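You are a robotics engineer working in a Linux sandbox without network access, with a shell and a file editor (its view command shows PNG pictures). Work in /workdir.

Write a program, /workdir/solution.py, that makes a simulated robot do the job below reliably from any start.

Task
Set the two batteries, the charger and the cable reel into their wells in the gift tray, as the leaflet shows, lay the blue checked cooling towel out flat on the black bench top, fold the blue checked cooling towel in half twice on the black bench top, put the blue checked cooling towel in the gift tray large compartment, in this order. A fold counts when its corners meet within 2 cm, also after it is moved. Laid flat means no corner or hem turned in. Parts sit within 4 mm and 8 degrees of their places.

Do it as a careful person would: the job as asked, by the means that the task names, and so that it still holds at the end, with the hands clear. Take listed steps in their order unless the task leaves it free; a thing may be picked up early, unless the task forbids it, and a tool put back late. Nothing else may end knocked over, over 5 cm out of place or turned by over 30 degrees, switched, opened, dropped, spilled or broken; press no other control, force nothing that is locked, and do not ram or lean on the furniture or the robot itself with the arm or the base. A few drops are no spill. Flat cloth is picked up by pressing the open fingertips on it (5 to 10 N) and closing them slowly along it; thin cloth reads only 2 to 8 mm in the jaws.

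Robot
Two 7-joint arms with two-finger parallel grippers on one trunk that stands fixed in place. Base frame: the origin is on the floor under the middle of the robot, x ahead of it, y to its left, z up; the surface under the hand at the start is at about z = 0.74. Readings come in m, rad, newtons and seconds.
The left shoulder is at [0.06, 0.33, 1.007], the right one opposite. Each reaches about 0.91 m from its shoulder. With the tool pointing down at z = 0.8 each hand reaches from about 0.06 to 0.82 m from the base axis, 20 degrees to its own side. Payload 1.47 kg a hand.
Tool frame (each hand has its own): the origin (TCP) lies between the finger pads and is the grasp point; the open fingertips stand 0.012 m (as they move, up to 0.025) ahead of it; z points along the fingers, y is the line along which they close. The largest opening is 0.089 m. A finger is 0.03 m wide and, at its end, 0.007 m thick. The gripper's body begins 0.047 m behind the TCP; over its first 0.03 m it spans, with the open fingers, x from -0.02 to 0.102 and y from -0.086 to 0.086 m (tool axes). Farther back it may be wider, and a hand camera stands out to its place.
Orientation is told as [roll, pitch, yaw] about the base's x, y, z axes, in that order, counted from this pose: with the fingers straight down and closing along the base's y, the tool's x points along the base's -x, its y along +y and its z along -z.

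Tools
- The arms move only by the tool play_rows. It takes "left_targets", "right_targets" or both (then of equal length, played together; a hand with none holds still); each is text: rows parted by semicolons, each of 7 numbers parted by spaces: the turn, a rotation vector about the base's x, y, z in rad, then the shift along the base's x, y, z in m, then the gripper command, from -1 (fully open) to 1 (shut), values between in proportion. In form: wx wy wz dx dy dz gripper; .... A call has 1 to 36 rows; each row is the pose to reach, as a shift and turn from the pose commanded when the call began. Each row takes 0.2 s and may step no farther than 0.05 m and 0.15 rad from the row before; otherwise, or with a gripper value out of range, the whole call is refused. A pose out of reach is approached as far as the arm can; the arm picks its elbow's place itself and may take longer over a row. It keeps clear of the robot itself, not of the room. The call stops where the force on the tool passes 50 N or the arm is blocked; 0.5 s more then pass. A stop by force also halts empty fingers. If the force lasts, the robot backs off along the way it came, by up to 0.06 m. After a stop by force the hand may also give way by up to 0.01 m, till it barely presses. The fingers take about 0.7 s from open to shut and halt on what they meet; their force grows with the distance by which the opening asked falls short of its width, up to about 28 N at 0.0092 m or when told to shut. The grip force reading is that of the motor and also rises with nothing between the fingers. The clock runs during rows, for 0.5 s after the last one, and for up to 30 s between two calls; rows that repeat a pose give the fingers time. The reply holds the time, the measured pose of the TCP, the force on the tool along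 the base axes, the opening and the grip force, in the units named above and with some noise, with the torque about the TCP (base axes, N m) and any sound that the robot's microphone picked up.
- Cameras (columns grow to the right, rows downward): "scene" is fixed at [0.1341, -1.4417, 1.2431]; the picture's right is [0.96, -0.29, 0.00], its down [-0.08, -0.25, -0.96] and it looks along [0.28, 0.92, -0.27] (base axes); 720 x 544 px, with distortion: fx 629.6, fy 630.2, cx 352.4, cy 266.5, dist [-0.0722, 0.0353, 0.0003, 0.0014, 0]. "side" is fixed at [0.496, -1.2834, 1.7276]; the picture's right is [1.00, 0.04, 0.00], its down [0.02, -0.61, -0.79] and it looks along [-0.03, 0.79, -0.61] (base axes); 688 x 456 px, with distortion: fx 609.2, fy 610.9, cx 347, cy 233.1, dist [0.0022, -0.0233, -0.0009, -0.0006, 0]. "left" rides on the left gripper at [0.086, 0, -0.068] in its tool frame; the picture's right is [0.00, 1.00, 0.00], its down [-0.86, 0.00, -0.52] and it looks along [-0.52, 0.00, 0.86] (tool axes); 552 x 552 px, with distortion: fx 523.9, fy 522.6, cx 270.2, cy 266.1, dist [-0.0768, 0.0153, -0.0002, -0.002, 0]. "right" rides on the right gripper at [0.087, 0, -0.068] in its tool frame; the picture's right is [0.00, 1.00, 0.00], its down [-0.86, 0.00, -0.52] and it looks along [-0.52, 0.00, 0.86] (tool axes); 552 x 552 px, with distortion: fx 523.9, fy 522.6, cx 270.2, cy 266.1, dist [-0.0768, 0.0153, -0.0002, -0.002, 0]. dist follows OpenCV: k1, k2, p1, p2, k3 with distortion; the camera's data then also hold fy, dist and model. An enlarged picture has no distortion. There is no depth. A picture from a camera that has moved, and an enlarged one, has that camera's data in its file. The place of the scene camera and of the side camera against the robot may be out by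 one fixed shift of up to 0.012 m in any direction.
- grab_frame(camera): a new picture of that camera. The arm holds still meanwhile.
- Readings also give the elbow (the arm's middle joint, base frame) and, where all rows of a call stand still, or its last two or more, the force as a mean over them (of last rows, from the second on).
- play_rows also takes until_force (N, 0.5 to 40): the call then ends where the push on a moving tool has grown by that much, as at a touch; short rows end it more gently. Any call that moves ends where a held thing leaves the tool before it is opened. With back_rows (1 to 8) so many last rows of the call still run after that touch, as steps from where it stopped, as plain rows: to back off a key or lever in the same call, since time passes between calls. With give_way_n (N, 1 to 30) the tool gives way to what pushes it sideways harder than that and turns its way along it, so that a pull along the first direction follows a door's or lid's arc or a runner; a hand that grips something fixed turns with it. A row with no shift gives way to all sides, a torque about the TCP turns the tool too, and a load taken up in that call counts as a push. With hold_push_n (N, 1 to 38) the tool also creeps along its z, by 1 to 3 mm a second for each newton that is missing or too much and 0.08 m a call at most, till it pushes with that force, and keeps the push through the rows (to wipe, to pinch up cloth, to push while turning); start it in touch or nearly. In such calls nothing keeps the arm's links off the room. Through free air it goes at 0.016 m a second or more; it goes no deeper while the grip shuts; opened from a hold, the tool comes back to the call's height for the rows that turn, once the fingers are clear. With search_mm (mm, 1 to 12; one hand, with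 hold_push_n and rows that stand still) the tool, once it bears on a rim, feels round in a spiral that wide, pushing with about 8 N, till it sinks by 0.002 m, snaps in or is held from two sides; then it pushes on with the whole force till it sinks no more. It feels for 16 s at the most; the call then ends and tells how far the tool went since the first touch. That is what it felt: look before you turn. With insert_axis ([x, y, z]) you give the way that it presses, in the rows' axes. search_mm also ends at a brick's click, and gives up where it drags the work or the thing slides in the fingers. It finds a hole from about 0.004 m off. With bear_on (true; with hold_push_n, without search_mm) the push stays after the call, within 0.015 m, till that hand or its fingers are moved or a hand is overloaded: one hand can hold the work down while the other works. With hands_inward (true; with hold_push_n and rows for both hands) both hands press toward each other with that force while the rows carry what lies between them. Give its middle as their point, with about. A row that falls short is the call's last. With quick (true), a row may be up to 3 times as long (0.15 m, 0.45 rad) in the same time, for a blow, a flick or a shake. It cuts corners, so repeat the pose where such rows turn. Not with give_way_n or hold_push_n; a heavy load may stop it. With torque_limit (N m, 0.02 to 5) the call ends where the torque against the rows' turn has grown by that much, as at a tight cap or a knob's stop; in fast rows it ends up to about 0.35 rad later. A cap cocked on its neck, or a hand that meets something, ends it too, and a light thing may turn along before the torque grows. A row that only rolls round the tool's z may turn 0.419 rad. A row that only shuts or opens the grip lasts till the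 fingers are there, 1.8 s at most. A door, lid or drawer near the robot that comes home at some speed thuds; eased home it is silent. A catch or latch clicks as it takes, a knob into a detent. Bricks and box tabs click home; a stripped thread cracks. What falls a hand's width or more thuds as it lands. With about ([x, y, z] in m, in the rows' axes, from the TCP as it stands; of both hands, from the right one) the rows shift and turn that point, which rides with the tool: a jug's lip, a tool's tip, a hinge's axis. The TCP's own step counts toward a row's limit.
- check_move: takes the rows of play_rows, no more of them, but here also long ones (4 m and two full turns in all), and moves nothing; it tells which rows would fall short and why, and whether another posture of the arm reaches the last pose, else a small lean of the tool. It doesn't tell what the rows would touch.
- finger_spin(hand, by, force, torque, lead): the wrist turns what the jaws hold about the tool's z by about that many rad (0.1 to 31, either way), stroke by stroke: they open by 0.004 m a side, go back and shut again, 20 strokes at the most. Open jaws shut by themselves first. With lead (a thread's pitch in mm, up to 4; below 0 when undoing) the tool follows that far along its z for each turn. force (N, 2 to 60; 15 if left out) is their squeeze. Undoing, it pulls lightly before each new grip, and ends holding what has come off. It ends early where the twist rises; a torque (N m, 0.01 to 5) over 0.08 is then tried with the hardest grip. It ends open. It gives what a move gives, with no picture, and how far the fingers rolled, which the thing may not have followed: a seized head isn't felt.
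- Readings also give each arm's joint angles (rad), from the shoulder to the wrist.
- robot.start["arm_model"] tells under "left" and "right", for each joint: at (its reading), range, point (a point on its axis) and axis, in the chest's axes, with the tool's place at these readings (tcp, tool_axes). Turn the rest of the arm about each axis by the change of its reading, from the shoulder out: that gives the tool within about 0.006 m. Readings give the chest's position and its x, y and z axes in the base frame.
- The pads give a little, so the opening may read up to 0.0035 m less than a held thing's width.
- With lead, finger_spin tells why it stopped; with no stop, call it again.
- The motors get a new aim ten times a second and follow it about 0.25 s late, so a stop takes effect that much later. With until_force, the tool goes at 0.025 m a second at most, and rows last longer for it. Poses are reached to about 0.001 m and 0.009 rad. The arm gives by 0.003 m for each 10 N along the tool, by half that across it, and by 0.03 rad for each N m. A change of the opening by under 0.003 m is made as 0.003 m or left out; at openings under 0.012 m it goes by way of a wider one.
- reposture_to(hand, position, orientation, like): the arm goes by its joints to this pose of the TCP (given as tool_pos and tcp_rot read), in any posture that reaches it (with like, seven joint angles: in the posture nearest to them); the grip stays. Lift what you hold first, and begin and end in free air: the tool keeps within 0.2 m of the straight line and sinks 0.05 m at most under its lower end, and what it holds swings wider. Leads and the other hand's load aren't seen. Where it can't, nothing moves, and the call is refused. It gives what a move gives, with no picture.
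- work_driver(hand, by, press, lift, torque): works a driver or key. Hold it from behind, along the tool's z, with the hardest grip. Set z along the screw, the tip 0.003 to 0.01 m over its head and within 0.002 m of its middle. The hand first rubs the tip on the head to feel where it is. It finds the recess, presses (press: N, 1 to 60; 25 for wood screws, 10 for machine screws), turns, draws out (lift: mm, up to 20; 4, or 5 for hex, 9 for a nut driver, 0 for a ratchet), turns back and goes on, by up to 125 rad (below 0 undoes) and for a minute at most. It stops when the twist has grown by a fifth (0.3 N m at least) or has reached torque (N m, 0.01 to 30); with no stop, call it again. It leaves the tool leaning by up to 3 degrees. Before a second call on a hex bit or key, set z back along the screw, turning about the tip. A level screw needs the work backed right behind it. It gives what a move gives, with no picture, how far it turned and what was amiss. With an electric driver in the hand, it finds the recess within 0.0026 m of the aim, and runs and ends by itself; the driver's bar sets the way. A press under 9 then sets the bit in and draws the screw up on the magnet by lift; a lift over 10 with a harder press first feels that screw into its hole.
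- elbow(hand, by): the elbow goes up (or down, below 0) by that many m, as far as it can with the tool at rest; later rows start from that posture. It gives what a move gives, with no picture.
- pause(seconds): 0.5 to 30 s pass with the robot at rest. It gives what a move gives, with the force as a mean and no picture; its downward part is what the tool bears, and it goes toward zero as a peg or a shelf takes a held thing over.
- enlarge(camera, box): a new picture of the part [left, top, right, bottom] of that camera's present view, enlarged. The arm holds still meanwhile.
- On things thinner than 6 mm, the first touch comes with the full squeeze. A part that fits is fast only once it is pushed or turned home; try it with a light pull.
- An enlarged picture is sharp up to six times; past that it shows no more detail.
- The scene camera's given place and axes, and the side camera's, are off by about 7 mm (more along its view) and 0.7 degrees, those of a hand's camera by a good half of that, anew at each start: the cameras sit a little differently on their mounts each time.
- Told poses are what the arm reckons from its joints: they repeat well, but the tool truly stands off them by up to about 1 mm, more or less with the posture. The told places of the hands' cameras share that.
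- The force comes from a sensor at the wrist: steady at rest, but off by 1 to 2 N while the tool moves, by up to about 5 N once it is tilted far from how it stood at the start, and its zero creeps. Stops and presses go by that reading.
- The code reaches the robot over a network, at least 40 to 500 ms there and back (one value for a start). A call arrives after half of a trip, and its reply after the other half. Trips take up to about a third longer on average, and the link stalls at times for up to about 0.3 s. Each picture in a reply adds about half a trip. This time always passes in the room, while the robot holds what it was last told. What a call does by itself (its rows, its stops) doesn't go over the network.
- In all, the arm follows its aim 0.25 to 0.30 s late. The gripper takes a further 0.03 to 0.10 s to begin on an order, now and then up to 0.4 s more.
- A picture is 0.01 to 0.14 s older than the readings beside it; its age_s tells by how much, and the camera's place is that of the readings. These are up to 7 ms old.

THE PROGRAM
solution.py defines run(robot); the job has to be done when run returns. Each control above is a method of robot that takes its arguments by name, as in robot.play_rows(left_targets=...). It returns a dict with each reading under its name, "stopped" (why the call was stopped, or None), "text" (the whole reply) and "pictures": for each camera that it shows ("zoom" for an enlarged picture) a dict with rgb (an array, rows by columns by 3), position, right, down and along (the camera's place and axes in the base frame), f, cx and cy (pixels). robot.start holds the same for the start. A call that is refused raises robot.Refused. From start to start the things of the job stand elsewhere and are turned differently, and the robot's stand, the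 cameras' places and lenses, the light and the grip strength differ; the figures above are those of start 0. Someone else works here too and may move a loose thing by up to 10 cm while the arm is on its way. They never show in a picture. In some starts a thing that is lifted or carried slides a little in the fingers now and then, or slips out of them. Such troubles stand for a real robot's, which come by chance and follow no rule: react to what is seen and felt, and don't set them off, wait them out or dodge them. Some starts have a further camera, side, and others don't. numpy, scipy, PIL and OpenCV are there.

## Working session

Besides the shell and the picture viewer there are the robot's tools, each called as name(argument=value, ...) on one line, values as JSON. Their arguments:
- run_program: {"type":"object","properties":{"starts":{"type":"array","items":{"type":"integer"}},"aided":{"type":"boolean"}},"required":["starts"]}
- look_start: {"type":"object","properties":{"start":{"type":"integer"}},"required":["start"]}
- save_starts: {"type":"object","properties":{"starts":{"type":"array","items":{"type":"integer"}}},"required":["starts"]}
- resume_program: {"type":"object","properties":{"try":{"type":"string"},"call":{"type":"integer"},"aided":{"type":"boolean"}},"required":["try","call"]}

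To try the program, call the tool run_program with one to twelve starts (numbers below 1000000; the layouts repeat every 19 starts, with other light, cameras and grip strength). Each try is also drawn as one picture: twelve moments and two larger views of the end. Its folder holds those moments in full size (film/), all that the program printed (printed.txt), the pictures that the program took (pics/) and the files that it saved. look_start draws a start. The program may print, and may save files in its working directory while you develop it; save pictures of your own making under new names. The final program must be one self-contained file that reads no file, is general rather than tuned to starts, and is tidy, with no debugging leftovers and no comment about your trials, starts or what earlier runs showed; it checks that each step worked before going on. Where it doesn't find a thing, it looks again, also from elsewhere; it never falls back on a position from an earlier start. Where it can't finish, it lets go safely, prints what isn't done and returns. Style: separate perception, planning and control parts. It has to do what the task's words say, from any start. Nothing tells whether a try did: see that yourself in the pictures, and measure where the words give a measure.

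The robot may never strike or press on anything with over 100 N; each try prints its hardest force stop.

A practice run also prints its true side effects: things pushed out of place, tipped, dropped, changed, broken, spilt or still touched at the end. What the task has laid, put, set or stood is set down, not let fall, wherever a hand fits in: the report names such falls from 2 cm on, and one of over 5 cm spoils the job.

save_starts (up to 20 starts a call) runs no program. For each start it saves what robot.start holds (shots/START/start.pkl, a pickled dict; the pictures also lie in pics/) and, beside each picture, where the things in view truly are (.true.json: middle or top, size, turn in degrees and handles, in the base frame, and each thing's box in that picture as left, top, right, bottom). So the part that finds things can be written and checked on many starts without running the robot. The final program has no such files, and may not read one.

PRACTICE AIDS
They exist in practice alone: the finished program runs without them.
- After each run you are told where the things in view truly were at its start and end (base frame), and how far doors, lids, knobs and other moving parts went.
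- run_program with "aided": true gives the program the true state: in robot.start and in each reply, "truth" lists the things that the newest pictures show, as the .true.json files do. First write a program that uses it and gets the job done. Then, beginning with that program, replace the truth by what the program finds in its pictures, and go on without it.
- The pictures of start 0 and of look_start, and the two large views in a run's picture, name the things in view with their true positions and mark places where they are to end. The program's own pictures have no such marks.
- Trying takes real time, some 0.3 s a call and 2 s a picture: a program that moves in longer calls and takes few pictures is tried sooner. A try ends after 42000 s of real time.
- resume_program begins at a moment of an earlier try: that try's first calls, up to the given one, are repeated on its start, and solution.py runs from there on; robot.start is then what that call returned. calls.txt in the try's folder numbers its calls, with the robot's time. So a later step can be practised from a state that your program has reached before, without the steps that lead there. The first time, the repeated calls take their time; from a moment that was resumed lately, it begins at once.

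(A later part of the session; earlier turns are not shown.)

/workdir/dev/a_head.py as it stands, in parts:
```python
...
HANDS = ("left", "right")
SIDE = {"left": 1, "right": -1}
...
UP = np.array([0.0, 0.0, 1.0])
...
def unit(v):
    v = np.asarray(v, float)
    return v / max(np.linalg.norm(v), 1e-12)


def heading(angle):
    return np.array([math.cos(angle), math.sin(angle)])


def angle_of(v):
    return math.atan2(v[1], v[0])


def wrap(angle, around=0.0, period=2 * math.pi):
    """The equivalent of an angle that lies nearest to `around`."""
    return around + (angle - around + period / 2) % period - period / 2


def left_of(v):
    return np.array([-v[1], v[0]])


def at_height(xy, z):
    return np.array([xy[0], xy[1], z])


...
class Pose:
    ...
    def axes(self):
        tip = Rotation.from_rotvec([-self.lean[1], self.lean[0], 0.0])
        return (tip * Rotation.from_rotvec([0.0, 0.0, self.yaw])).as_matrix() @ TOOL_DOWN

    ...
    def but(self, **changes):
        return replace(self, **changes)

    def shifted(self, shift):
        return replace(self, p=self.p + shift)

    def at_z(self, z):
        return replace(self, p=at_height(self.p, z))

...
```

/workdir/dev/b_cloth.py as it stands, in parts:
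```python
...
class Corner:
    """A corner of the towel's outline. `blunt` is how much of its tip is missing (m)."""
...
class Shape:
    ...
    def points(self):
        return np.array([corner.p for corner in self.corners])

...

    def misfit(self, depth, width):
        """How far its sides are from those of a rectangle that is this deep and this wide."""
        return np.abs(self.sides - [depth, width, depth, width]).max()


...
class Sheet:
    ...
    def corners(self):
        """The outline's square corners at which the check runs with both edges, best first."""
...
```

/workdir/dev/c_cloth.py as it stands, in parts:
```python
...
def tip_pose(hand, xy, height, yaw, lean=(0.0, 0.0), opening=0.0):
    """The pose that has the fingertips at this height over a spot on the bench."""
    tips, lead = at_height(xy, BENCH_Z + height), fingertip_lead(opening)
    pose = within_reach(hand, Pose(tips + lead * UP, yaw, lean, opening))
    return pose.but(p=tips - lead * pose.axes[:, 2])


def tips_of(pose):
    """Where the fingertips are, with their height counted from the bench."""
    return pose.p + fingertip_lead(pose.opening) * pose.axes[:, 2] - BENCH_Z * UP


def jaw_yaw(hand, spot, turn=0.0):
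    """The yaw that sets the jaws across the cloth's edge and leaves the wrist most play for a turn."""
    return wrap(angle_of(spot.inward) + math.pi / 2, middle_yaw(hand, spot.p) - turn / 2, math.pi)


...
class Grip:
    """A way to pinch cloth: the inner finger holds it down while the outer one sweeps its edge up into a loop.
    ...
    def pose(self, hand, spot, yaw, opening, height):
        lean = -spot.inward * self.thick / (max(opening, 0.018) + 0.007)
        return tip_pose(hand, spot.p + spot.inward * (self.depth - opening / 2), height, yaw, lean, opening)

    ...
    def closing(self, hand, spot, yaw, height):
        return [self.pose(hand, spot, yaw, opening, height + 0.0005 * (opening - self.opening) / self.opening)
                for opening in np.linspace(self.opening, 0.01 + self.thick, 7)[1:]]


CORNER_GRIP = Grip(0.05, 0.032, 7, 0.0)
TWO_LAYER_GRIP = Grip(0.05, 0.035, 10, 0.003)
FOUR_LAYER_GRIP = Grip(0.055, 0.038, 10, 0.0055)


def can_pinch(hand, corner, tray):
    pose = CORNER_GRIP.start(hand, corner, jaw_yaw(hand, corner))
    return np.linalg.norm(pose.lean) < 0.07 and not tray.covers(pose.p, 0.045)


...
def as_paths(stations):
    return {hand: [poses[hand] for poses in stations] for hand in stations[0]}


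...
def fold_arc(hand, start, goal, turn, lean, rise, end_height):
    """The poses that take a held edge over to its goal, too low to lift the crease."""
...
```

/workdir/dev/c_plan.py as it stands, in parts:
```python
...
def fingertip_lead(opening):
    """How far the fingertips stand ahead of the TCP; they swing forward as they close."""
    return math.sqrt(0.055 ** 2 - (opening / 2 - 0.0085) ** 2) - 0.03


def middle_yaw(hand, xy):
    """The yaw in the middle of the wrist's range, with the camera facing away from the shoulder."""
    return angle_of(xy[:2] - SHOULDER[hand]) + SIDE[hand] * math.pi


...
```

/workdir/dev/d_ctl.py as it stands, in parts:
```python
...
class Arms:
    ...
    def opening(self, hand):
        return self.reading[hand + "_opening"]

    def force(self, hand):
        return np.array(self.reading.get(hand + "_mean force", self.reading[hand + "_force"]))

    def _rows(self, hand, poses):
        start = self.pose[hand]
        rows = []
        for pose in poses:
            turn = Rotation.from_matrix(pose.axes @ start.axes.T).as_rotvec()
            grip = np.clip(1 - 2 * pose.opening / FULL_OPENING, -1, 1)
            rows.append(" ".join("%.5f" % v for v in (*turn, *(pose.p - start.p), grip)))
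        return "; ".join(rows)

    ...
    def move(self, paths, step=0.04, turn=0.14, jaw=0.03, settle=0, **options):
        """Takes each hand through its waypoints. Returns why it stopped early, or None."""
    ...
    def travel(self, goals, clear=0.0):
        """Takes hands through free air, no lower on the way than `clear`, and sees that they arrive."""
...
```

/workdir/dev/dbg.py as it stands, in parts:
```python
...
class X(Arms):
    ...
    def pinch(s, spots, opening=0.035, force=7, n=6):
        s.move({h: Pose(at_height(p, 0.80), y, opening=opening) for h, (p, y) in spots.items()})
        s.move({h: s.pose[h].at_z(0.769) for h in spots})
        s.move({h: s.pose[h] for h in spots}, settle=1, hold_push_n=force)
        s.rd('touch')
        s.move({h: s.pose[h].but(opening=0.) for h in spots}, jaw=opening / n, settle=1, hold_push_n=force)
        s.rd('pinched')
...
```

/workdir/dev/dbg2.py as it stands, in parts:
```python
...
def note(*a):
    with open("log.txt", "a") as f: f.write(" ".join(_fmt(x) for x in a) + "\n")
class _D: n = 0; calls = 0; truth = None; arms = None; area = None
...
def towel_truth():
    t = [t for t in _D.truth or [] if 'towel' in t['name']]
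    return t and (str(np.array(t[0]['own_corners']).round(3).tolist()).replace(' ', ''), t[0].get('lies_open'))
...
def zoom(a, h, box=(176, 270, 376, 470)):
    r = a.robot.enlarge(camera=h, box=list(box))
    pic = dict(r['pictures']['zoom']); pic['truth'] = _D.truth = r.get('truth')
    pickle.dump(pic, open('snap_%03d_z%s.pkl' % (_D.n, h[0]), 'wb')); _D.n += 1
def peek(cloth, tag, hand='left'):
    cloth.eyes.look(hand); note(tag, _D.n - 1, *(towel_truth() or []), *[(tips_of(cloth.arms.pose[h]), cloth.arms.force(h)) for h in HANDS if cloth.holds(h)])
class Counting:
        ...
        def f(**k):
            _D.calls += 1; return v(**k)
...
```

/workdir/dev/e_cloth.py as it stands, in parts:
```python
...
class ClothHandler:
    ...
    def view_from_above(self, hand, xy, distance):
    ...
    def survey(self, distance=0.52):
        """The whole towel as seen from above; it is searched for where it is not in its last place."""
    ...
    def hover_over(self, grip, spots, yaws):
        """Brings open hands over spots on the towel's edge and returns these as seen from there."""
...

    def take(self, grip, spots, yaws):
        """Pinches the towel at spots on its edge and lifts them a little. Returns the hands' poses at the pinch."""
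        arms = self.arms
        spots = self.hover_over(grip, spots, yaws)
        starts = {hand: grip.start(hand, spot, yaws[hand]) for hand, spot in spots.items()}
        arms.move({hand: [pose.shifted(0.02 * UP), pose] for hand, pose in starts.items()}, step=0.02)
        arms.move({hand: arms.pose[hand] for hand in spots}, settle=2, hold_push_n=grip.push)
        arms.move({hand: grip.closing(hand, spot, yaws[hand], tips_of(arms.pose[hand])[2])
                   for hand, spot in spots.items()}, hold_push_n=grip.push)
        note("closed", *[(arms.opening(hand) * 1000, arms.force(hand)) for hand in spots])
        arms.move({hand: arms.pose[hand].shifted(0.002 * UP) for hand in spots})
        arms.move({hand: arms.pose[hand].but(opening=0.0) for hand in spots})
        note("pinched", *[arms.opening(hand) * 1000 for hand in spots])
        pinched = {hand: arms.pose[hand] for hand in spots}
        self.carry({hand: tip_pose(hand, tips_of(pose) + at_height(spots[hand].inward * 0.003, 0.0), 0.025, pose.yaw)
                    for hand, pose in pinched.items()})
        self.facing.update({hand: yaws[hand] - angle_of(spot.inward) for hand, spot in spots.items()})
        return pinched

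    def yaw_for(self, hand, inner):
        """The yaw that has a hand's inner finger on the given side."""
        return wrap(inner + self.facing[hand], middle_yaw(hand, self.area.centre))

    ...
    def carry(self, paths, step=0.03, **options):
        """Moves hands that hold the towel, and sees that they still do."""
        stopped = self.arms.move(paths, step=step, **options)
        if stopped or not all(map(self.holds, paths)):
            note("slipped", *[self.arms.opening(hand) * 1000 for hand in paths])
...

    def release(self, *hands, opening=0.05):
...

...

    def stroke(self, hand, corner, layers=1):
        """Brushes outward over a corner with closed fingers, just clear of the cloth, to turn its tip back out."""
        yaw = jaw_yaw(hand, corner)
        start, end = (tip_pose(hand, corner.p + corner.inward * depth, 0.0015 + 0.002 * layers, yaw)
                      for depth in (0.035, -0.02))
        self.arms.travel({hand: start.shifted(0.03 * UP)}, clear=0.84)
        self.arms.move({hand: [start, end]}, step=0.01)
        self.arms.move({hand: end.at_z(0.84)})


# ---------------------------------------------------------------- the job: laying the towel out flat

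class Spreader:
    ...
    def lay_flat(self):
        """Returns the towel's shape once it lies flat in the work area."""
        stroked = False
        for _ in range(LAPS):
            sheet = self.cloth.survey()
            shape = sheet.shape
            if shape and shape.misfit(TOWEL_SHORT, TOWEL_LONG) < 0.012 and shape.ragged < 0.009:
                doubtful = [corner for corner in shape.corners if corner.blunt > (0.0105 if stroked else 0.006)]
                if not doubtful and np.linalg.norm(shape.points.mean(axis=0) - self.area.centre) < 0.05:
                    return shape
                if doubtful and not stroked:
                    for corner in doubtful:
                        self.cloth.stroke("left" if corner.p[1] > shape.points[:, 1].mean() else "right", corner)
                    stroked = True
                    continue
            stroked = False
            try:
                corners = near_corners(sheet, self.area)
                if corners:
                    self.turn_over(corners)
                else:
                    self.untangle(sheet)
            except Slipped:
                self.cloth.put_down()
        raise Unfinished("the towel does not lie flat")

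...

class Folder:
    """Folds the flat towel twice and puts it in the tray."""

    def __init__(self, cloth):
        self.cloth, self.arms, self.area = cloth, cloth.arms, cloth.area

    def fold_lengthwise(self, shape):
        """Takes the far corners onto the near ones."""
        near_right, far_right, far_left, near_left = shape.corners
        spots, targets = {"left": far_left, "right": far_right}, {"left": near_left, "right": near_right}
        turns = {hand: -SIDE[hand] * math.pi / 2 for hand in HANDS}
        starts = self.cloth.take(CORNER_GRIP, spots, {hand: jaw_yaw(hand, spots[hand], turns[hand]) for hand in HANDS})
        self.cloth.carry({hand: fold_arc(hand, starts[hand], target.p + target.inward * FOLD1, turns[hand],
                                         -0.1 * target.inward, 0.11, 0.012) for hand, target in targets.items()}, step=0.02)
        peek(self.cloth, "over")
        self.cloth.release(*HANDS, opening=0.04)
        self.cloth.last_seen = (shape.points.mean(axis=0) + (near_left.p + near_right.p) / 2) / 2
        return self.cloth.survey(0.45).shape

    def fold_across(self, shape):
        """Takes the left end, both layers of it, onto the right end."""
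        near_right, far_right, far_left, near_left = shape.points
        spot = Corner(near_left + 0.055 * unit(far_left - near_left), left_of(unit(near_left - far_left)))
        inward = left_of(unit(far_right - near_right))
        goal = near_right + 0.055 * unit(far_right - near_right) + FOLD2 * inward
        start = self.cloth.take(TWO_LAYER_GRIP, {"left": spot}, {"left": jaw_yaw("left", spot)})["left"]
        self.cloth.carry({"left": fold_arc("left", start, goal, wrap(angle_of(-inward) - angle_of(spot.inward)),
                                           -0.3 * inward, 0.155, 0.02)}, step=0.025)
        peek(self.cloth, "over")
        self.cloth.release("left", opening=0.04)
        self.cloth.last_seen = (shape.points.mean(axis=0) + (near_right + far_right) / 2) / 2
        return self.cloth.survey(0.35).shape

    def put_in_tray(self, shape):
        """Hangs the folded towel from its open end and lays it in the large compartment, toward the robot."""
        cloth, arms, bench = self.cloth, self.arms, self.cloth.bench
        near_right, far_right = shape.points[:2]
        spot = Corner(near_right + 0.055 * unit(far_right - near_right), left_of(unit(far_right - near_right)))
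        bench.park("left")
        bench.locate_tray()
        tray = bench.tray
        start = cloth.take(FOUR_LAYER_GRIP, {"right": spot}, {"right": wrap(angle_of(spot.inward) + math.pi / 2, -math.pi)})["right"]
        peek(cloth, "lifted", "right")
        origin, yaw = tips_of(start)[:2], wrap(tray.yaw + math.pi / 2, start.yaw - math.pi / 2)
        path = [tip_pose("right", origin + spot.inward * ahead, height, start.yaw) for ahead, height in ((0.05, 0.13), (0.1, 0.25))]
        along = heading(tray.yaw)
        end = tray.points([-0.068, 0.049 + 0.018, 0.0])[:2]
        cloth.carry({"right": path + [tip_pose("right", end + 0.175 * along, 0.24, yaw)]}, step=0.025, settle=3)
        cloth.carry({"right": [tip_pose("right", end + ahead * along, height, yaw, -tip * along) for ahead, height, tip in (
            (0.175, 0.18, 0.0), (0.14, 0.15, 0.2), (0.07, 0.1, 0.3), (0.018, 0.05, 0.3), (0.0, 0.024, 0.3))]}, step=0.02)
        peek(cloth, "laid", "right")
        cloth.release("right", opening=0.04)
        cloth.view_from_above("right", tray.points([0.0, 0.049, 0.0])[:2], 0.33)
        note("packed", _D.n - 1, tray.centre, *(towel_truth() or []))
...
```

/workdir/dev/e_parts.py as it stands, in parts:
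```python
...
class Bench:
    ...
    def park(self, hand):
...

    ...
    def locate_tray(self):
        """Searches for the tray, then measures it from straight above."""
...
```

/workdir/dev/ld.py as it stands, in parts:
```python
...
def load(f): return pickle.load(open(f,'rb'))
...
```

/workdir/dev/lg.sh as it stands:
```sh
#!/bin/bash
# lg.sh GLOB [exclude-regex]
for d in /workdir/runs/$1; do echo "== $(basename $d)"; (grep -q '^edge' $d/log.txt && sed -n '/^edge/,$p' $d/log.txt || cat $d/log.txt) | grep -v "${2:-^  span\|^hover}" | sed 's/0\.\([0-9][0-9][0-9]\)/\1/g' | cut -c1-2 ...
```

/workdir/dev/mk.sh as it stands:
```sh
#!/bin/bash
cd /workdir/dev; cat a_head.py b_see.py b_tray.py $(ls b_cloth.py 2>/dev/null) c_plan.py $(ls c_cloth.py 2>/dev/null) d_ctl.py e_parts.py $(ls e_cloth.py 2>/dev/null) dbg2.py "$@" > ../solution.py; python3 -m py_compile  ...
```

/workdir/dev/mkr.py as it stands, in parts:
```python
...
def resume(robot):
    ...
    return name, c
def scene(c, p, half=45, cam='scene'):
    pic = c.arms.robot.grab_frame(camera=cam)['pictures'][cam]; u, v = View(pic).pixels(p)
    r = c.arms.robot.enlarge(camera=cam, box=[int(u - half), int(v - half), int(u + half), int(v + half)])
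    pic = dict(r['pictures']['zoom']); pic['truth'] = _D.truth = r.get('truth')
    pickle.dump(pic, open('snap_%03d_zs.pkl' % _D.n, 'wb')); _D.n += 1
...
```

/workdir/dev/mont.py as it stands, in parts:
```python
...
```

View /workdir/v/a.jpg

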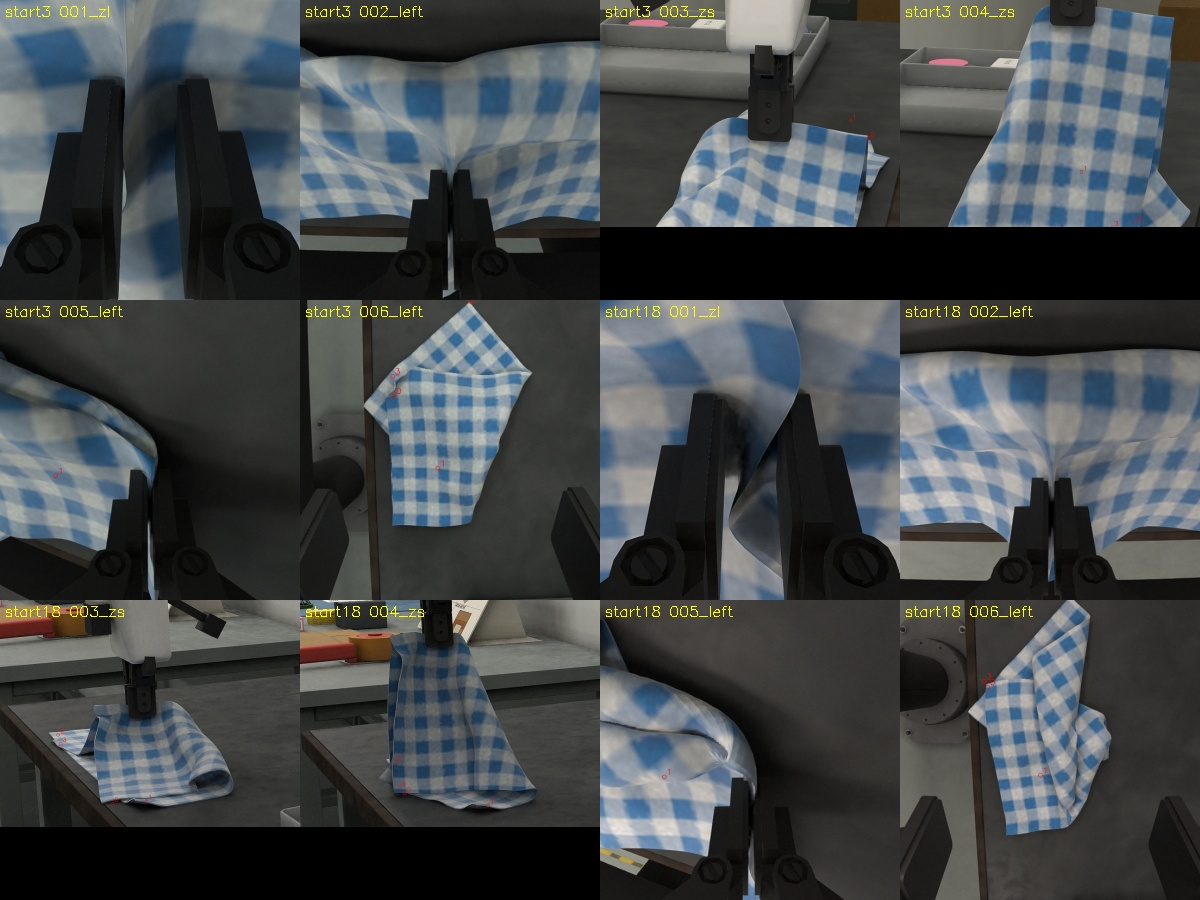

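```bash
cd /workdir/dev
cat > x7.py <<'E'
def scoop(c, hand, spot, yaw, w, depth, thick, push, draw):
    a = c.arms
    def at(o, h):
        mid = depth - w / 2 + draw * (w - o) / 2
        return tip_pose(hand, spot.p + spot.inward * mid, h, yaw, -spot.inward * thick / (max(o, 0.018) + 0.007), o)
    a.travel({hand: at(w, 0.04)}, clear=0.86)
    a.move({hand: at(w, 0.005 + thick)}, step=0.02, settle=2); t0 = np.array(a.reading[hand + '_wrist_torque'])
    a.move({hand: a.pose[hand]}, settle=2, hold_push_n=push)
    h = tips_of(a.pose[hand])[2]; note('touch', h * 1000, a.force(hand), 'tq', (np.array(a.reading[hand + '_wrist_torque']) - t0)[:2] @ left_of(spot.inward))
    a.move({hand: [at(o, h) for o in np.linspace(w, 0.01 + thick, 7)[1:]]}, hold_push_n=push)
    zoom(a, hand, (126, 230, 426, 530)); note('closed', a.opening(hand) * 1000, a.force(hand))
    a.move({hand: a.pose[hand].shifted(0.002 * UP)}); a.move({hand: a.pose[hand].but(opening=0.0)})
    note('pinched', a.opening(hand) * 1000)
    return a.pose[hand]
def run(robot):
    name, c = resume(robot); a = c.arms
    c.last_seen = c.area.centre - [0.07, 0]
    shape = c.survey(0.45).shape
    nr, fr, fl, nl = shape.points
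    side, depth, thick, draw, goal_in, rise = V[name]
    spot = Corner(nl + side * unit(fl - nl), left_of(unit(nl - fl))); inward = left_of(unit(fr - nr))
    start = scoop(c, 'left', spot, jaw_yaw('left', spot), depth + 0.015, depth, thick, 10, draw)
    path = fold_arc('left', start, nr + side * unit(fr - nr) + goal_in * inward, 0, -0.3 * inward, rise, 0.02)
    c.carry({'left': path[:1]}, step=0.025); peek(c, 'up')
    c.carry({'left': path[1:3]}, step=0.025); scene(c, a.pose['left'].p - 0.09 * UP, 50)
    c.carry({'left': path[3:]}, step=0.025)
    c.release('left', opening=0.04)
    c.last_seen = (nr + fr) / 2 + inward * 0.1
    c.survey(0.3)
V = {'029s3': (0.074, 0.035, 0.003, 0.0, 0.02, 0.16), '029s18': (0.074, 0.024, 0.003, 1.0, 0.02, 0.16)}
E
python3 mkr.py x7.py 029s3:209 029s18:243
```

```text
(no output)
```

resume_program(try="029_start3", call=209, aided=true)

```text
start 3: the program ran to its end; ended at 485 s after 21 calls; force stops 0; side effects: none; picture: runs/032_start3/film.png
truly, at the start (base frame, m): gift battery middle [0.286, -0.175, 0.749], turned 32.0 degrees; gift battery middle [0.322, -0.037, 0.749], turned 176.0 degrees; charger middle [0.314, -0.354, 0.751], turned 91.0 degrees; cable reel middle [0.31, 0.077, 0.749], turned -21.0 degrees; blue checked cooling towel middle [0.591, 0.446, 0.757], its own corners [[0.529, 0.506, 0.741], [0.492, 0.44, 0.741], [0.719, 0.453, 0.742], [0.753, 0.472, 0.741]], 29% lying open; black bench top top [0.62, 0.13, 0.74], turned 90.0 degrees; gift tray large compartment top [0.51, -0.141, 0.744], turned -90.0 degrees; gift tray middle [0.51, -0.19, 0.755], turned -90.0 degrees; leaflet middle [0.849, -0.127, 0.873], turned -93.0 degrees
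truly, at the end (base frame, m): gift battery middle [0.458, -0.289, 0.754], turned 0.0 degrees; gift battery middle [0.416, -0.288, 0.754], turned 0.0 degrees; charger middle [0.519, -0.288, 0.755], turned -90.0 degrees; cable reel middle [0.59, -0.289, 0.753], turned -55.0 degrees; blue checked cooling towel middle [0.351, 0.196, 0.747], its own corners [[0.276, 0.113, 0.741], [0.301, 0.096, 0.747], [0.307, 0.244, 0.745], [0.314, 0.073, 0.745]], 27% lying open; black bench top top [0.62, 0.13, 0.74], turned 90.0 degrees; gift tray large compartment top [0.51, -0.14, 0.744], turned -90.0 degrees; gift tray middle [0.51, -0.189, 0.755], turned -90.0 degrees
```

resume_program(try="029_start18", call=243, aided=true)

```text
start 18: the program ran to its end; ended at 596 s after 21 calls; force stops 0; side effects: none; picture: runs/033_start18/film.png
truly, at the start (base frame, m): gift battery middle [0.581, -0.198, 0.749], turned -75.0 degrees; gift battery middle [0.354, -0.401, 0.749], turned 2.0 degrees; charger middle [0.384, -0.48, 0.751], turned 60.0 degrees; cable reel middle [0.451, -0.26, 0.749], turned 124.0 degrees; blue checked cooling towel middle [0.544, 0.193, 0.755], its own corners [[0.497, 0.253, 0.741], [0.434, 0.2, 0.741], [0.674, 0.188, 0.741], [0.699, 0.255, 0.741]], 31% lying open; black bench top top [0.67, -0.17, 0.74], turned 90.0 degrees; gift tray large compartment top [0.56, -0.441, 0.744], turned -90.0 degrees; gift tray middle [0.56, -0.49, 0.755], turned -90.0 degrees
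truly, at the end (base frame, m): gift battery middle [0.465, -0.589, 0.754], turned 0.0 degrees; gift battery middle [0.506, -0.589, 0.754], turned 0.0 degrees; charger middle [0.566, -0.59, 0.755], turned -90.0 degrees; cable reel middle [0.639, -0.589, 0.753], turned 124.0 degrees; blue checked cooling towel middle [0.402, -0.076, 0.746], its own corners [[0.335, -0.177, 0.75], [0.342, -0.185, 0.747], [0.32, -0.036, 0.74], [0.348, -0.176, 0.754]], 27% lying open; black bench top top [0.67, -0.17, 0.74], turned 90.0 degrees; gift tray large compartment top [0.559, -0.441, 0.744], turned -90.0 degrees; gift tray middle [0.559, -0.49, 0.755], turned -90.0 degrees
```

```bash
cd /workdir/dev; ./lg.sh '03[23]_*' '^survey 0'; python3 ld.py 4 300 '/workdir/runs/03[23]_*/snap_00[1-6]*'
```

```text
== 032_start3
029s3
touch 857 [-2.92  1.31  6.4 ] tq 212
closed 13.200 [-0.4  0.9  9.6]
pinched 2.400
up 2 [[277,114,741],[302,098,748],[295,488,741],[309,453,815]] 480 ([355 448 046] [-0.3  0.9 -0.2])
survey 4 call 230 278 ([154. 180. 157. 255.] 14 (25 0 1 10)) [[276,113,741],[301,096,747],[307,244,745],[314,073,745]] 270
== 033_start18
029s18
touch 1.251 [-2.54  0.46  6.03] tq 110
closed 14.000 [-1.8  6.  10. ]
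pinched 2.200
up 2 [[337,-176,752],[342,-183,0.75],[337,211,742],[346,193,786]] 490 ([408 169 046] [-0.8  0.2  0.3])
survey 4 call 264 281 ([139. 195. 172. 229.] 9 (2 0 0 14)) [[335,-177,0.75],[342,-185,747],[0.32,-036,0.74],[348,-176,754]] 270
```

View /workdir/v/a.jpg

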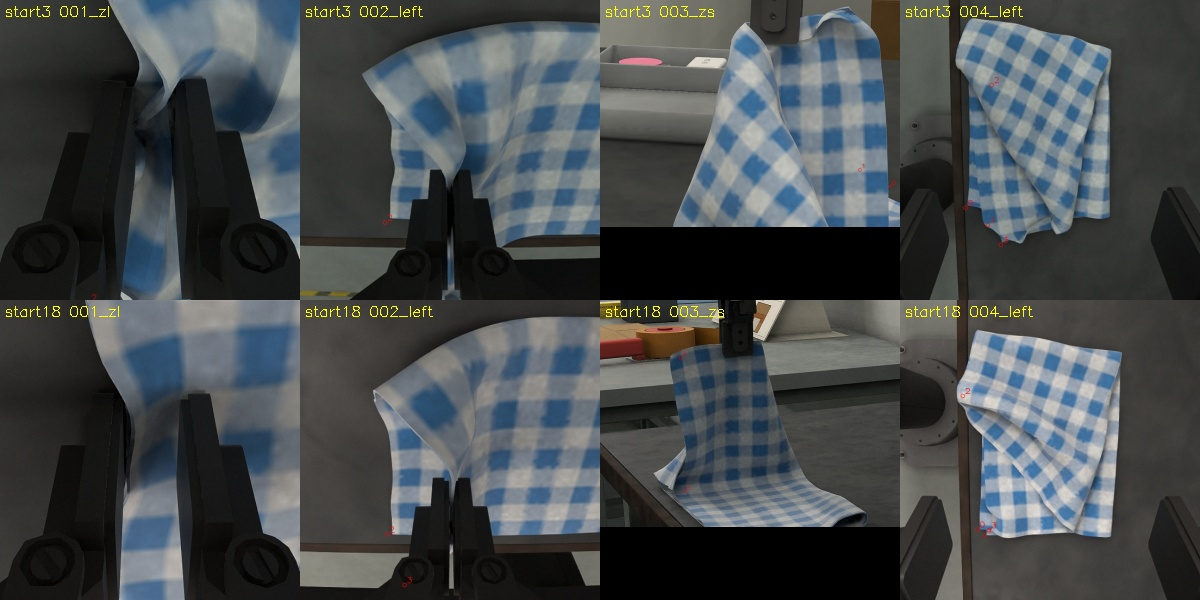

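```bash
cd /workdir/dev; sed -i "s/^V = .*/V = {'029s3': (0.074, 0.038, 0.002, 1.0, 0.03, 0.16), '029s18': (0.074, 0.035, 0.002, 1.0, 0.03, 0.09)}/" x7.py; python3 mkr.py x7.py 029s3:209 029s18:243
```

```text
(no output)
```

resume_program(try="029_start3", call=209, aided=true)

```text
start 3: the program ran to its end; ended at 489 s after 21 calls; force stops 0; side effects: none; picture: runs/034_start3/film.png
truly, at the start (base frame, m): gift battery middle [0.286, -0.175, 0.749], turned 32.0 degrees; gift battery middle [0.322, -0.037, 0.749], turned 176.0 degrees; charger middle [0.314, -0.354, 0.751], turned 91.0 degrees; cable reel middle [0.31, 0.077, 0.749], turned -21.0 degrees; blue checked cooling towel middle [0.591, 0.446, 0.757], its own corners [[0.529, 0.506, 0.741], [0.492, 0.44, 0.741], [0.719, 0.453, 0.742], [0.753, 0.472, 0.741]], 29% lying open; black bench top top [0.62, 0.13, 0.74], turned 90.0 degrees; gift tray large compartment top [0.51, -0.141, 0.744], turned -90.0 degrees; gift tray middle [0.51, -0.19, 0.755], turned -90.0 degrees; leaflet middle [0.849, -0.127, 0.873], turned -93.0 degrees
truly, at the end (base frame, m): gift battery middle [0.458, -0.289, 0.754], turned 0.0 degrees; gift battery middle [0.416, -0.288, 0.754], turned 0.0 degrees; charger middle [0.519, -0.288, 0.755], turned -90.0 degrees; cable reel middle [0.59, -0.289, 0.753], turned -55.0 degrees; blue checked cooling towel middle [0.364, 0.174, 0.746], its own corners [[0.287, 0.093, 0.742], [0.297, 0.087, 0.742], [0.313, 0.081, 0.757], [0.308, 0.077, 0.745]], 26% lying open; black bench top top [0.62, 0.13, 0.74], turned 90.0 degrees; gift tray large compartment top [0.51, -0.14, 0.744], turned -90.0 degrees; gift tray middle [0.51, -0.189, 0.755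], turned -90.0 degrees
```

resume_program(try="029_start18", call=243, aided=true)

```text
start 18: the program ran to its end; ended at 595 s after 21 calls; force stops 0; side effects: none; picture: runs/035_start18/film.png
truly, at the start (base frame, m): gift battery middle [0.581, -0.198, 0.749], turned -75.0 degrees; gift battery middle [0.354, -0.401, 0.749], turned 2.0 degrees; charger middle [0.384, -0.48, 0.751], turned 60.0 degrees; cable reel middle [0.451, -0.26, 0.749], turned 124.0 degrees; blue checked cooling towel middle [0.544, 0.193, 0.755], its own corners [[0.497, 0.253, 0.741], [0.434, 0.2, 0.741], [0.674, 0.188, 0.741], [0.699, 0.255, 0.741]], 31% lying open; black bench top top [0.67, -0.17, 0.74], turned 90.0 degrees; gift tray large compartment top [0.56, -0.441, 0.744], turned -90.0 degrees; gift tray middle [0.56, -0.49, 0.755], turned -90.0 degrees
truly, at the end (base frame, m): gift battery middle [0.465, -0.589, 0.754], turned 0.0 degrees; gift battery middle [0.506, -0.589, 0.754], turned 0.0 degrees; charger middle [0.566, -0.59, 0.755], turned -90.0 degrees; cable reel middle [0.639, -0.589, 0.753], turned 124.0 degrees; blue checked cooling towel middle [0.407, -0.095, 0.745], its own corners [[0.335, -0.177, 0.743], [0.34, -0.185, 0.741], [0.337, -0.192, 0.747], [0.344, -0.197, 0.748]], 26% lying open; black bench top top [0.67, -0.17, 0.74], turned 90.0 degrees; gift tray large compartment top [0.559, -0.441, 0.744], turned -90.0 degrees; gift tray middle [0.559, -0.49, 0.755], turned -90.0 degrees
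```

```bash
cd /workdir/dev; ./lg.sh '03[45]_*' '^survey 0'; python3 ld.py 4 300 '/workdir/runs/03[45]_*/snap_00[1-6]*'
```

```text
== 034_start3
029s3
touch 1.044 [-2.53  0.08  7.89] tq -157
closed 11.200 [-0.7  2.7  6.9]
pinched 5.200
up 2 [[288,092,745],[299,089,747],[311,448,797],[299,442,803]] 460 ([355 428 046] [-0.3  1.  -0.3])
survey 4 call 230 269 ([156. 205. 150. 205.] 8 (19 0 2 0)) [[287,093,742],[297,087,742],[313,081,757],[308,077,745]] 260
== 035_start18
029s18
touch 1.046 [-2.7   0.38  6.77] tq -031
closed 11.500 [0.4 3.5 8.4]
pinched 6.500
up 2 [[337,-177,752],[342,-184,0.75],[344,188,0.76],[0.35,184,764]] 460 ([408 161 025] [-0.6  0.3  0.5])
survey 4 call 264 268 ([152. 204. 149. 206.] 2 (4 0 0 0)) [[335,-177,743],[0.34,-185,741],[337,-192,747],[344,-197,748]] 260
```

View /workdir/v/a.jpg

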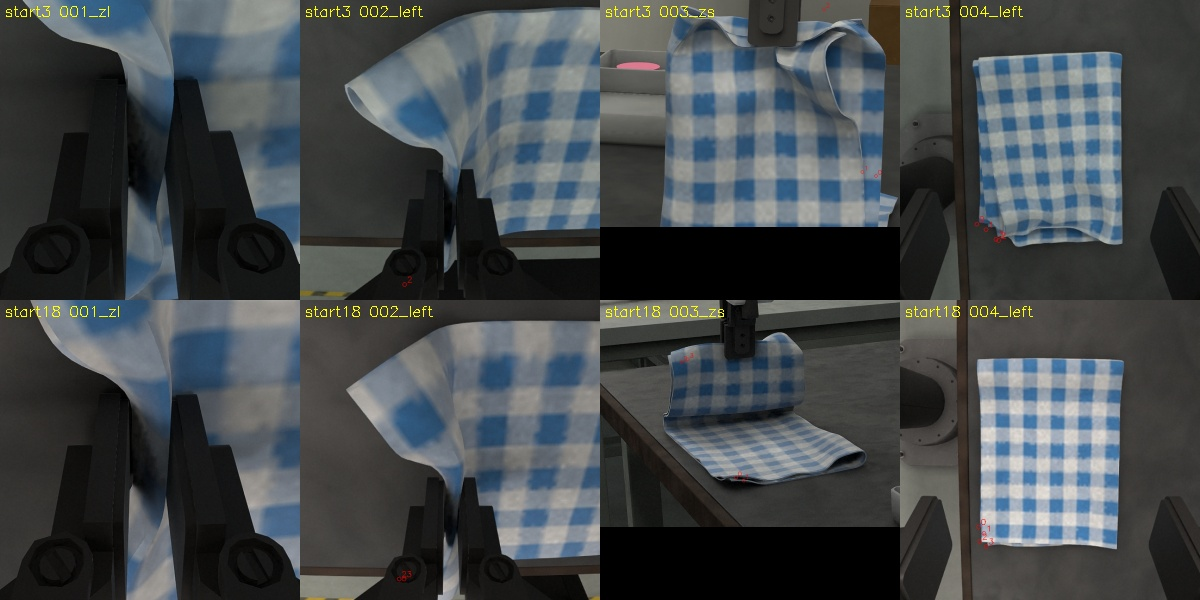

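```bash
cd /workdir/dev
grep -h "span" ../runs/029_start12/log.txt | awk '{printf "%s:%s ", $2,$3}' | sed 's/0\.//g' | cut -c1-600; echo
python3 - <<'E'
s=open('e_cloth.py').read()
i=s.index('    def take(self'); j=s.index('    def yaw_for')
s=s[:i]+'''    def press_on(self, grip, spots, yaws):
        """Sets the open fingertips down and tips each hand outward until its outer finger bears too.

        Returns the grips as they then are, by hand."""
        arms, grips = self.arms, dict.fromkeys(spots, grip)
        starts = {hand: grip.start(hand, spot, yaws[hand]) for hand, spot in spots.items()}
        arms.move({hand: pose.shifted(0.02 * UP) for hand, pose in starts.items()}, step=0.02, settle=2)
        unloaded = {hand: arms.load(hand) for hand in spots}
        arms.move(starts, step=0.01)
        for _ in range(7):
            arms.move({hand: grips[hand].pose(hand, spot, yaws[hand], grip.opening, tips_of(arms.pose[hand])[2])
                       for hand, spot in spots.items()}, settle=3, hold_push_n=grip.push)
            levers = {hand: bearing_point(arms.load(hand) - unloaded[hand], arms.pose[hand]) @ spot.inward
                      for hand, spot in spots.items()}
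            note("  touch", *[(grips[h].thick * 1000, tips_of(arms.pose[h])[2] * 1000, (arms.load(h) - unloaded[h])[2], levers[h] * 1000) for h in spots])
            riding = [hand for hand in spots if levers[hand] > 0.3 * grip.opening]
            if not riding:
                break
            grips.update({hand: replace(grips[hand], thick=1.2 * grips[hand].thick + 0.0007) for hand in riding})
        return grips

    def take(self, grip, spots, yaws):
        """Pinches the towel at some spots and lifts them a little. Returns the hands' poses at the pinch."""
        arms = self.arms
        spots = self.hover_over(grip, spots, yaws)
        grips = self.press_on(grip, spots, yaws)
        arms.move({hand: grips[hand].closing(hand, spot, yaws[hand], tips_of(arms.pose[hand])[2])
                   for hand, spot in spots.items()}, hold_push_n=grip.push)
        arms.move({hand: arms.pose[hand].shifted(0.002 * UP) for hand in spots})
        arms.move({hand: arms.pose[hand].but(opening=0.0) for hand in spots})
        note("pinched", *[arms.opening(hand) * 1000 for hand in spots])
        pinched = {hand: arms.pose[hand] for hand in spots}
        self.carry({hand: tip_pose(hand, tips_of(pose) + at_height(spots[hand].inward * 0.003, 0.0), 0.02, pose.yaw)
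                    for hand, pose in pinched.items()})
        self.facing.update({hand: yaws[hand] - angle_of(spot.inward) for hand, spot in spots.items()})
        return pinched

'''+s[j:]
s=s[:s.index('class Folder:')]+'''class Folder:
    """Folds the flat towel twice and puts it in the tray."""

    def __init__(self, cloth):
        self.cloth, self.arms, self.area = cloth, cloth.arms, cloth.area

    def fold_lengthwise(self, shape):
        """Takes the far corners onto the near ones."""
        near_right, far_right, far_left, near_left = shape.corners
        spots, targets = {"left": far_left, "right": far_right}, {"left": near_left, "right": near_right}
        turns = {hand: -SIDE[hand] * math.pi / 2 for hand in HANDS}
        starts = self.cloth.take(CORNER_GRIP, spots, {hand: jaw_yaw(hand, spots[hand], turns[hand]) for hand in HANDS})
        self.cloth.carry({hand: fold_arc(hand, starts[hand], target.p + target.inward * FOLD1, turns[hand],
                                         np.zeros(2), 0.1, 0.012) for hand, target in targets.items()}, step=0.02)
        self.cloth.release(*HANDS, opening=0.04)
        peek(self.cloth, "released")
        self.cloth.stroke(targets, layers=2)
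        self.cloth.last_seen = (shape.points.mean(axis=0) + (near_left.p + near_right.p) / 2) / 2
        return self.cloth.survey(0.45).shape

    def fold_across(self, shape):
        """Takes the left end, both layers of it, onto the right end."""
        spot, target = shape.middle_of("left"), shape.middle_of("right")
        start = self.cloth.take(TWO_LAYER_GRIP, {"left": spot}, {"left": jaw_yaw("left", spot)})["left"]
        turn = wrap(angle_of(-target.inward) - angle_of(spot.inward))
        self.cloth.carry({"left": fold_arc("left", start, target.p + FOLD2 * target.inward, turn,
                                           -0.3 * target.inward, 0.09, 0.02)}, step=0.025)
        self.cloth.release("left", opening=0.04)
        self.cloth.last_seen = (shape.points.mean(axis=0) + target.p) / 2
        return self.cloth.survey(0.35).shape

    def put_in_tray(self, shape):
        """Hangs the folded towel from its crease and lays it in the large compartment, toward the robot."""
        cloth, bench, spot = self.cloth, self.cloth.bench, shape.middle_of("left")
        bench.park("left")
        bench.locate_tray()
        tray = bench.tray
        start = cloth.take(FOUR_LAYER_GRIP, {"right": spot}, {"right": jaw_yaw("right", spot, math.pi / 2)})["right"]
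        peek(cloth, "lifted", "right")
        origin, yaw = tips_of(start)[:2], start.yaw + wrap(tray.yaw - angle_of(spot.inward))
        path = [tip_pose("right", origin + spot.inward * ahead, height, start.yaw) for ahead, height in ((0.05, 0.11), (0.14, 0.18), (0.16, 0.23))]
        along = heading(tray.yaw)
        end = tray.points([-0.068, 0.049, 0.0])[:2]
        cloth.carry({"right": path + [tip_pose("right", end + 0.18 * along, 0.22, yaw)]}, step=0.025, settle=3)
        scene(cloth, self.arms.pose["right"].p - 0.11 * UP, 70)
        cloth.carry({"right": [tip_pose("right", end + ahead * along, height, yaw, -tip * along) for ahead, height, tip in (
            (0.18, 0.175, 0.0), (0.13, 0.135, 0.2), (0.06, 0.085, 0.3), (0.015, 0.045, 0.3), (0.0, 0.022, 0.3))]}, step=0.02)
        cloth.release("right", opening=0.04)
        cloth.view_from_above("right", tray.points([0.0, 0.049, 0.0])[:2], 0.33)
        note("packed", _D.n - 1, tray.centre, *(towel_truth() or []))
LAPS, FOLD1, FOLD2 = 5, 0.03, 0.04
'''
i=s.index('    def stroke('); j=s.index('# ---------------------------------------------------------------- the job: laying the towel')
s=s[:i]+'''    def stroke(self, corners, layers=1):
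        """Brushes outward over corners with closed fingers, just clear of the cloth, to turn their tips back out."""
        start, end = ({hand: tip_pose(hand, corner.p + corner.inward * depth, 0.0015 + 0.002 * layers,
                                      wrap(jaw_yaw(hand, corner), middle_yaw(hand, corner.p), math.pi))
                       for hand, corner in corners.items()} for depth in (0.045, -0.02))
        self.arms.travel({hand: pose.shifted(0.03 * UP) for hand, pose in start.items()}, clear=0.82)
        self.arms.move(as_paths([start, end]), step=0.01)
        self.arms.move({hand: pose.at_z(0.84) for hand, pose in end.items()})


'''.replace("wrap(jaw_yaw(hand, corner), middle_yaw(hand, corner.p), math.pi)","jaw_yaw(hand, corner)")+s[j:]
s=s.replace('''self.cloth.stroke("left" if corner.p[1] > shape.points[:, 1].mean() else "right", corner)''','''self.cloth.stroke({"left" if corner.p[1] > shape.points[:, 1].mean() else "right": corner})''')
open('e_cloth.py','w').write(s)

s=open('c_cloth.py').read()
s=s.replace('''CORNER_GRIP = Grip(0.05, 0.032, 7, 0.0)
TWO_LAYER_GRIP = Grip(0.05, 0.035, 10, 0.003)
FOUR_LAYER_GRIP = Grip(0.055, 0.038, 10, 0.0055)
''','''CORNER_GRIP = Grip(0.05, 0.032, 7, 0.0008)
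TWO_LAYER_GRIP = Grip(0.052, 0.036, 9, 0.002)
FOUR_LAYER_GRIP = Grip(0.056, 0.038, 9, 0.004)


def bearing_point(load, pose):
    """Where, counted from between the fingertips, a load on them (force, torque about the TCP) acts."""
    moment = load[3:] - np.cross(fingertip_lead(pose.opening) * pose.axes[:, 2], load[:3])
    return left_of(moment[:2]) / max(load[2], 2.0)
''')
open('c_cloth.py','w').write(s)
s=open('b_cloth.py').read()
s=s.replace('''    def misfit(self, depth, width):''','''    def middle_of(self, end):
        """The middle of its left or right end, facing inward."""
        a, b = self.points[2:] if end == "left" else self.points[:2]
        return Corner((a + b) / 2, left_of(unit(b - a)))

    def misfit(self, depth, width):''')
open('b_cloth.py','w').write(s)
s=open('d_ctl.py').read()
s=s.replace('''    def _rows(self''','''    def load(self, hand):
        return np.concatenate([self.force(hand), self.reading[hand + "_wrist_torque"]])

    def _rows(self''')
open('d_ctl.py','w').write(s)
s=open('mkr.py').read()
i=s.index('def scene'); j=s.index("''')",i)
open('dbg2.py','a').write(s[i:j]); open('mkr.py','w').write(s[:i]+s[j:])
E
cat > x8.py <<'E'
def run(robot):
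    name, c = resume(robot); a = c.arms
    c.last_seen = c.area.centre - [0.07, 0]
    shape = c.survey(0.45).shape; f = Folder(c)
    c.stroke({'left': shape.corners[3], 'right': shape.corners[0]}, 2)
    f.put_in_tray(f.fold_across(c.survey(0.45).shape))
E
python3 mkr.py x8.py 029s3:209 029s18:243
```

```text
362:120 370:440 378:300 386:530 394:360 402:860 410:1.250 372:-330 380:-120 388:-050 396:180 404:380 412:430 420:1.150 388:-430 396:-080 404:-080 412:240 420:890 428:1.550 414:260 422:470 430:330 438:510 446:880 454:1.160 335:-180 343:030 351:270 359:1.920 
```

resume_program(try="029_start3", call=209, aided=true)

```text
start 3: the program ran to its end; ended at 551 s after 48 calls; force stops 0; side effects: none; picture: runs/036_start3/film.png
truly, at the start (base frame, m): gift battery middle [0.286, -0.175, 0.749], turned 32.0 degrees; gift battery middle [0.322, -0.037, 0.749], turned 176.0 degrees; charger middle [0.314, -0.354, 0.751], turned 91.0 degrees; cable reel middle [0.31, 0.077, 0.749], turned -21.0 degrees; blue checked cooling towel middle [0.591, 0.446, 0.757], its own corners [[0.529, 0.506, 0.741], [0.492, 0.44, 0.741], [0.719, 0.453, 0.742], [0.753, 0.472, 0.741]], 29% lying open; black bench top top [0.62, 0.13, 0.74], turned 90.0 degrees; gift tray large compartment top [0.51, -0.141, 0.744], turned -90.0 degrees; gift tray middle [0.51, -0.19, 0.755], turned -90.0 degrees; leaflet middle [0.849, -0.127, 0.873], turned -93.0 degrees
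truly, at the end (base frame, m): gift battery middle [0.458, -0.289, 0.754], turned 0.0 degrees; gift battery middle [0.416, -0.288, 0.754], turned 0.0 degrees; charger middle [0.519, -0.288, 0.755], turned -90.0 degrees; cable reel middle [0.59, -0.289, 0.753], turned -55.0 degrees; blue checked cooling towel middle [0.521, -0.147, 0.752], its own corners [[0.619, -0.214, 0.746], [0.613, -0.21, 0.746], [0.583, -0.236, 0.745], [0.624, -0.188, 0.754]], 25% lying open; black bench top top [0.62, 0.13, 0.74], turned 90.0 degrees; gift tray large compartment top [0.51, -0.14, 0.744], turned -90.0 degrees; gift tray middle [0.51, -0.189, 0.755], turned -90.0 degrees; leaflet middle [0.849, -0.127, 0.873], turned -93.0 degrees
```

resume_program(try="029_start18", call=243, aided=true)

```text
start 18: the program ran to its end; ended at 663 s after 47 calls; force stops 0; side effects: none; picture: runs/037_start18/film.png
truly, at the start (base frame, m): gift battery middle [0.581, -0.198, 0.749], turned -75.0 degrees; gift battery middle [0.354, -0.401, 0.749], turned 2.0 degrees; charger middle [0.384, -0.48, 0.751], turned 60.0 degrees; cable reel middle [0.451, -0.26, 0.749], turned 124.0 degrees; blue checked cooling towel middle [0.544, 0.193, 0.755], its own corners [[0.497, 0.253, 0.741], [0.434, 0.2, 0.741], [0.674, 0.188, 0.741], [0.699, 0.255, 0.741]], 31% lying open; black bench top top [0.67, -0.17, 0.74], turned 90.0 degrees; gift tray large compartment top [0.56, -0.441, 0.744], turned -90.0 degrees; gift tray middle [0.56, -0.49, 0.755], turned -90.0 degrees
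truly, at the end (base frame, m): gift battery middle [0.465, -0.589, 0.754], turned 0.0 degrees; gift battery middle [0.506, -0.589, 0.754], turned 0.0 degrees; charger middle [0.566, -0.59, 0.755], turned -90.0 degrees; cable reel middle [0.639, -0.589, 0.753], turned 124.0 degrees; blue checked cooling towel middle [0.562, -0.444, 0.75], its own corners [[0.646, -0.524, 0.745], [0.65, -0.509, 0.745], [0.632, -0.538, 0.745], [0.663, -0.496, 0.754]], 27% lying open; black bench top top [0.67, -0.17, 0.74], turned 90.0 degrees; gift tray large compartment top [0.559, -0.441, 0.744], turned -90.0 degrees; gift tray middle [0.559, -0.49, 0.755], turned -90.0 degrees; leaflet middle [0.878, -0.497, 0.873], turned -86.0 degrees
```

```bash
cd /workdir/dev; ./lg.sh '03[67]_*' '^hover\|^<'; python3 ld.py 4 300 '/workdir/runs/03[67]_*/snap_00[3789]*'
```

```text
== 036_start3
029s3
survey 0 call 212 505 ([143. 401. 151. 398.] 11 (1 2 0 9)) [[289,0.09,745],[298,088,746],[294,483,742],[294,466,752]] 500
survey 1 call 218 509 ([142. 402. 152. 397.] 4 (0 2 0 10)) [[289,0.09,743],[298,087,745],[294,483,742],[286,473,744]] 500
  touch (2.000 1.270 8.920 -4.767)
pinched 7.200
survey 3 call 233 262 ([150. 196. 150. 205.] 3 (7 0 2 4)) [[288,094,741],[297,0.09,742],[0.31,0.09,0.76],[303,0.09,754]] 250
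  touch (4.000 2.508 5.520 9.273)
pinched 2.800
lifted 7 [[288,0.09,741],[297,086,741],[299,0.1,754],[304,087,753]] 220 ([361 253 014] [-0.6  0.2  0.8])
packed 9 [ 0.51  -188] [[619,-214,746],[613,-0.21,746],[583,-236,745],[624,-188,754]] 250
== 037_start18
029s18
survey 0 call 246 504 ([144. 398. 148. 397.] 4 (0 0 1 0)) [[338,-176,756],[342,-183,0.75],[335,212,741],[338,205,743]] 510
SHORT left [0.32  224 0.77 ] 3.927 [0. 0.] [364 0.18  0.77 ] 3.925 [-002  002] (-1.045 -1.573 1.538 2.592 1.546 1.588 288)
SHORT right [ 321 -201  0.77 ] -3.930 [0. 0.] [ 361 -161  769] -3.930 [ 005 -005] (-1.035 -777 1.662 2.601 1.152 876 487)
SHORT left [0.32  224 0.84 ] 3.927 [0. 0.] [361 183 774] 3.925 [-003  004] (-1.037 -1.567 1.524 2.604 1.534 1.592 284)
SHORT right [ 321 -201  0.84 ] -3.930 [0. 0.] [ 348 -174  793] -3.932 [ 004 -006] (-890 -778 1.491 2.665 1.082 923 510)
survey 1 call 252 504 ([145. 397. 148. 397.] 4 (1 0 2 1)) [[335,-178,747],[342,-185,747],[335,212,741],[338,205,743]] 510
  touch (2.000 1.268 8.030 -6.244)
pinched 7.200
survey 3 call 267 261 ([151. 201. 148. 201.] 2 (3 0 2 0)) [[335,-178,744],[341,-185,741],[335,-0.18,751],[342,-184,752]] 260
  touch (4.000 2.213 7.160 6.301)
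pinched 6.100
lifted 7 [[335,-178,744],[341,-186,741],[333,-171,747],[343,-183,752]] 230 ([ 0.41  -022  016] [ 0.   0.1 -0.3])
packed 9 [ 558 -492] [[646,-524,745],[0.65,-509,745],[632,-538,745],[663,-496,754]] 270
```

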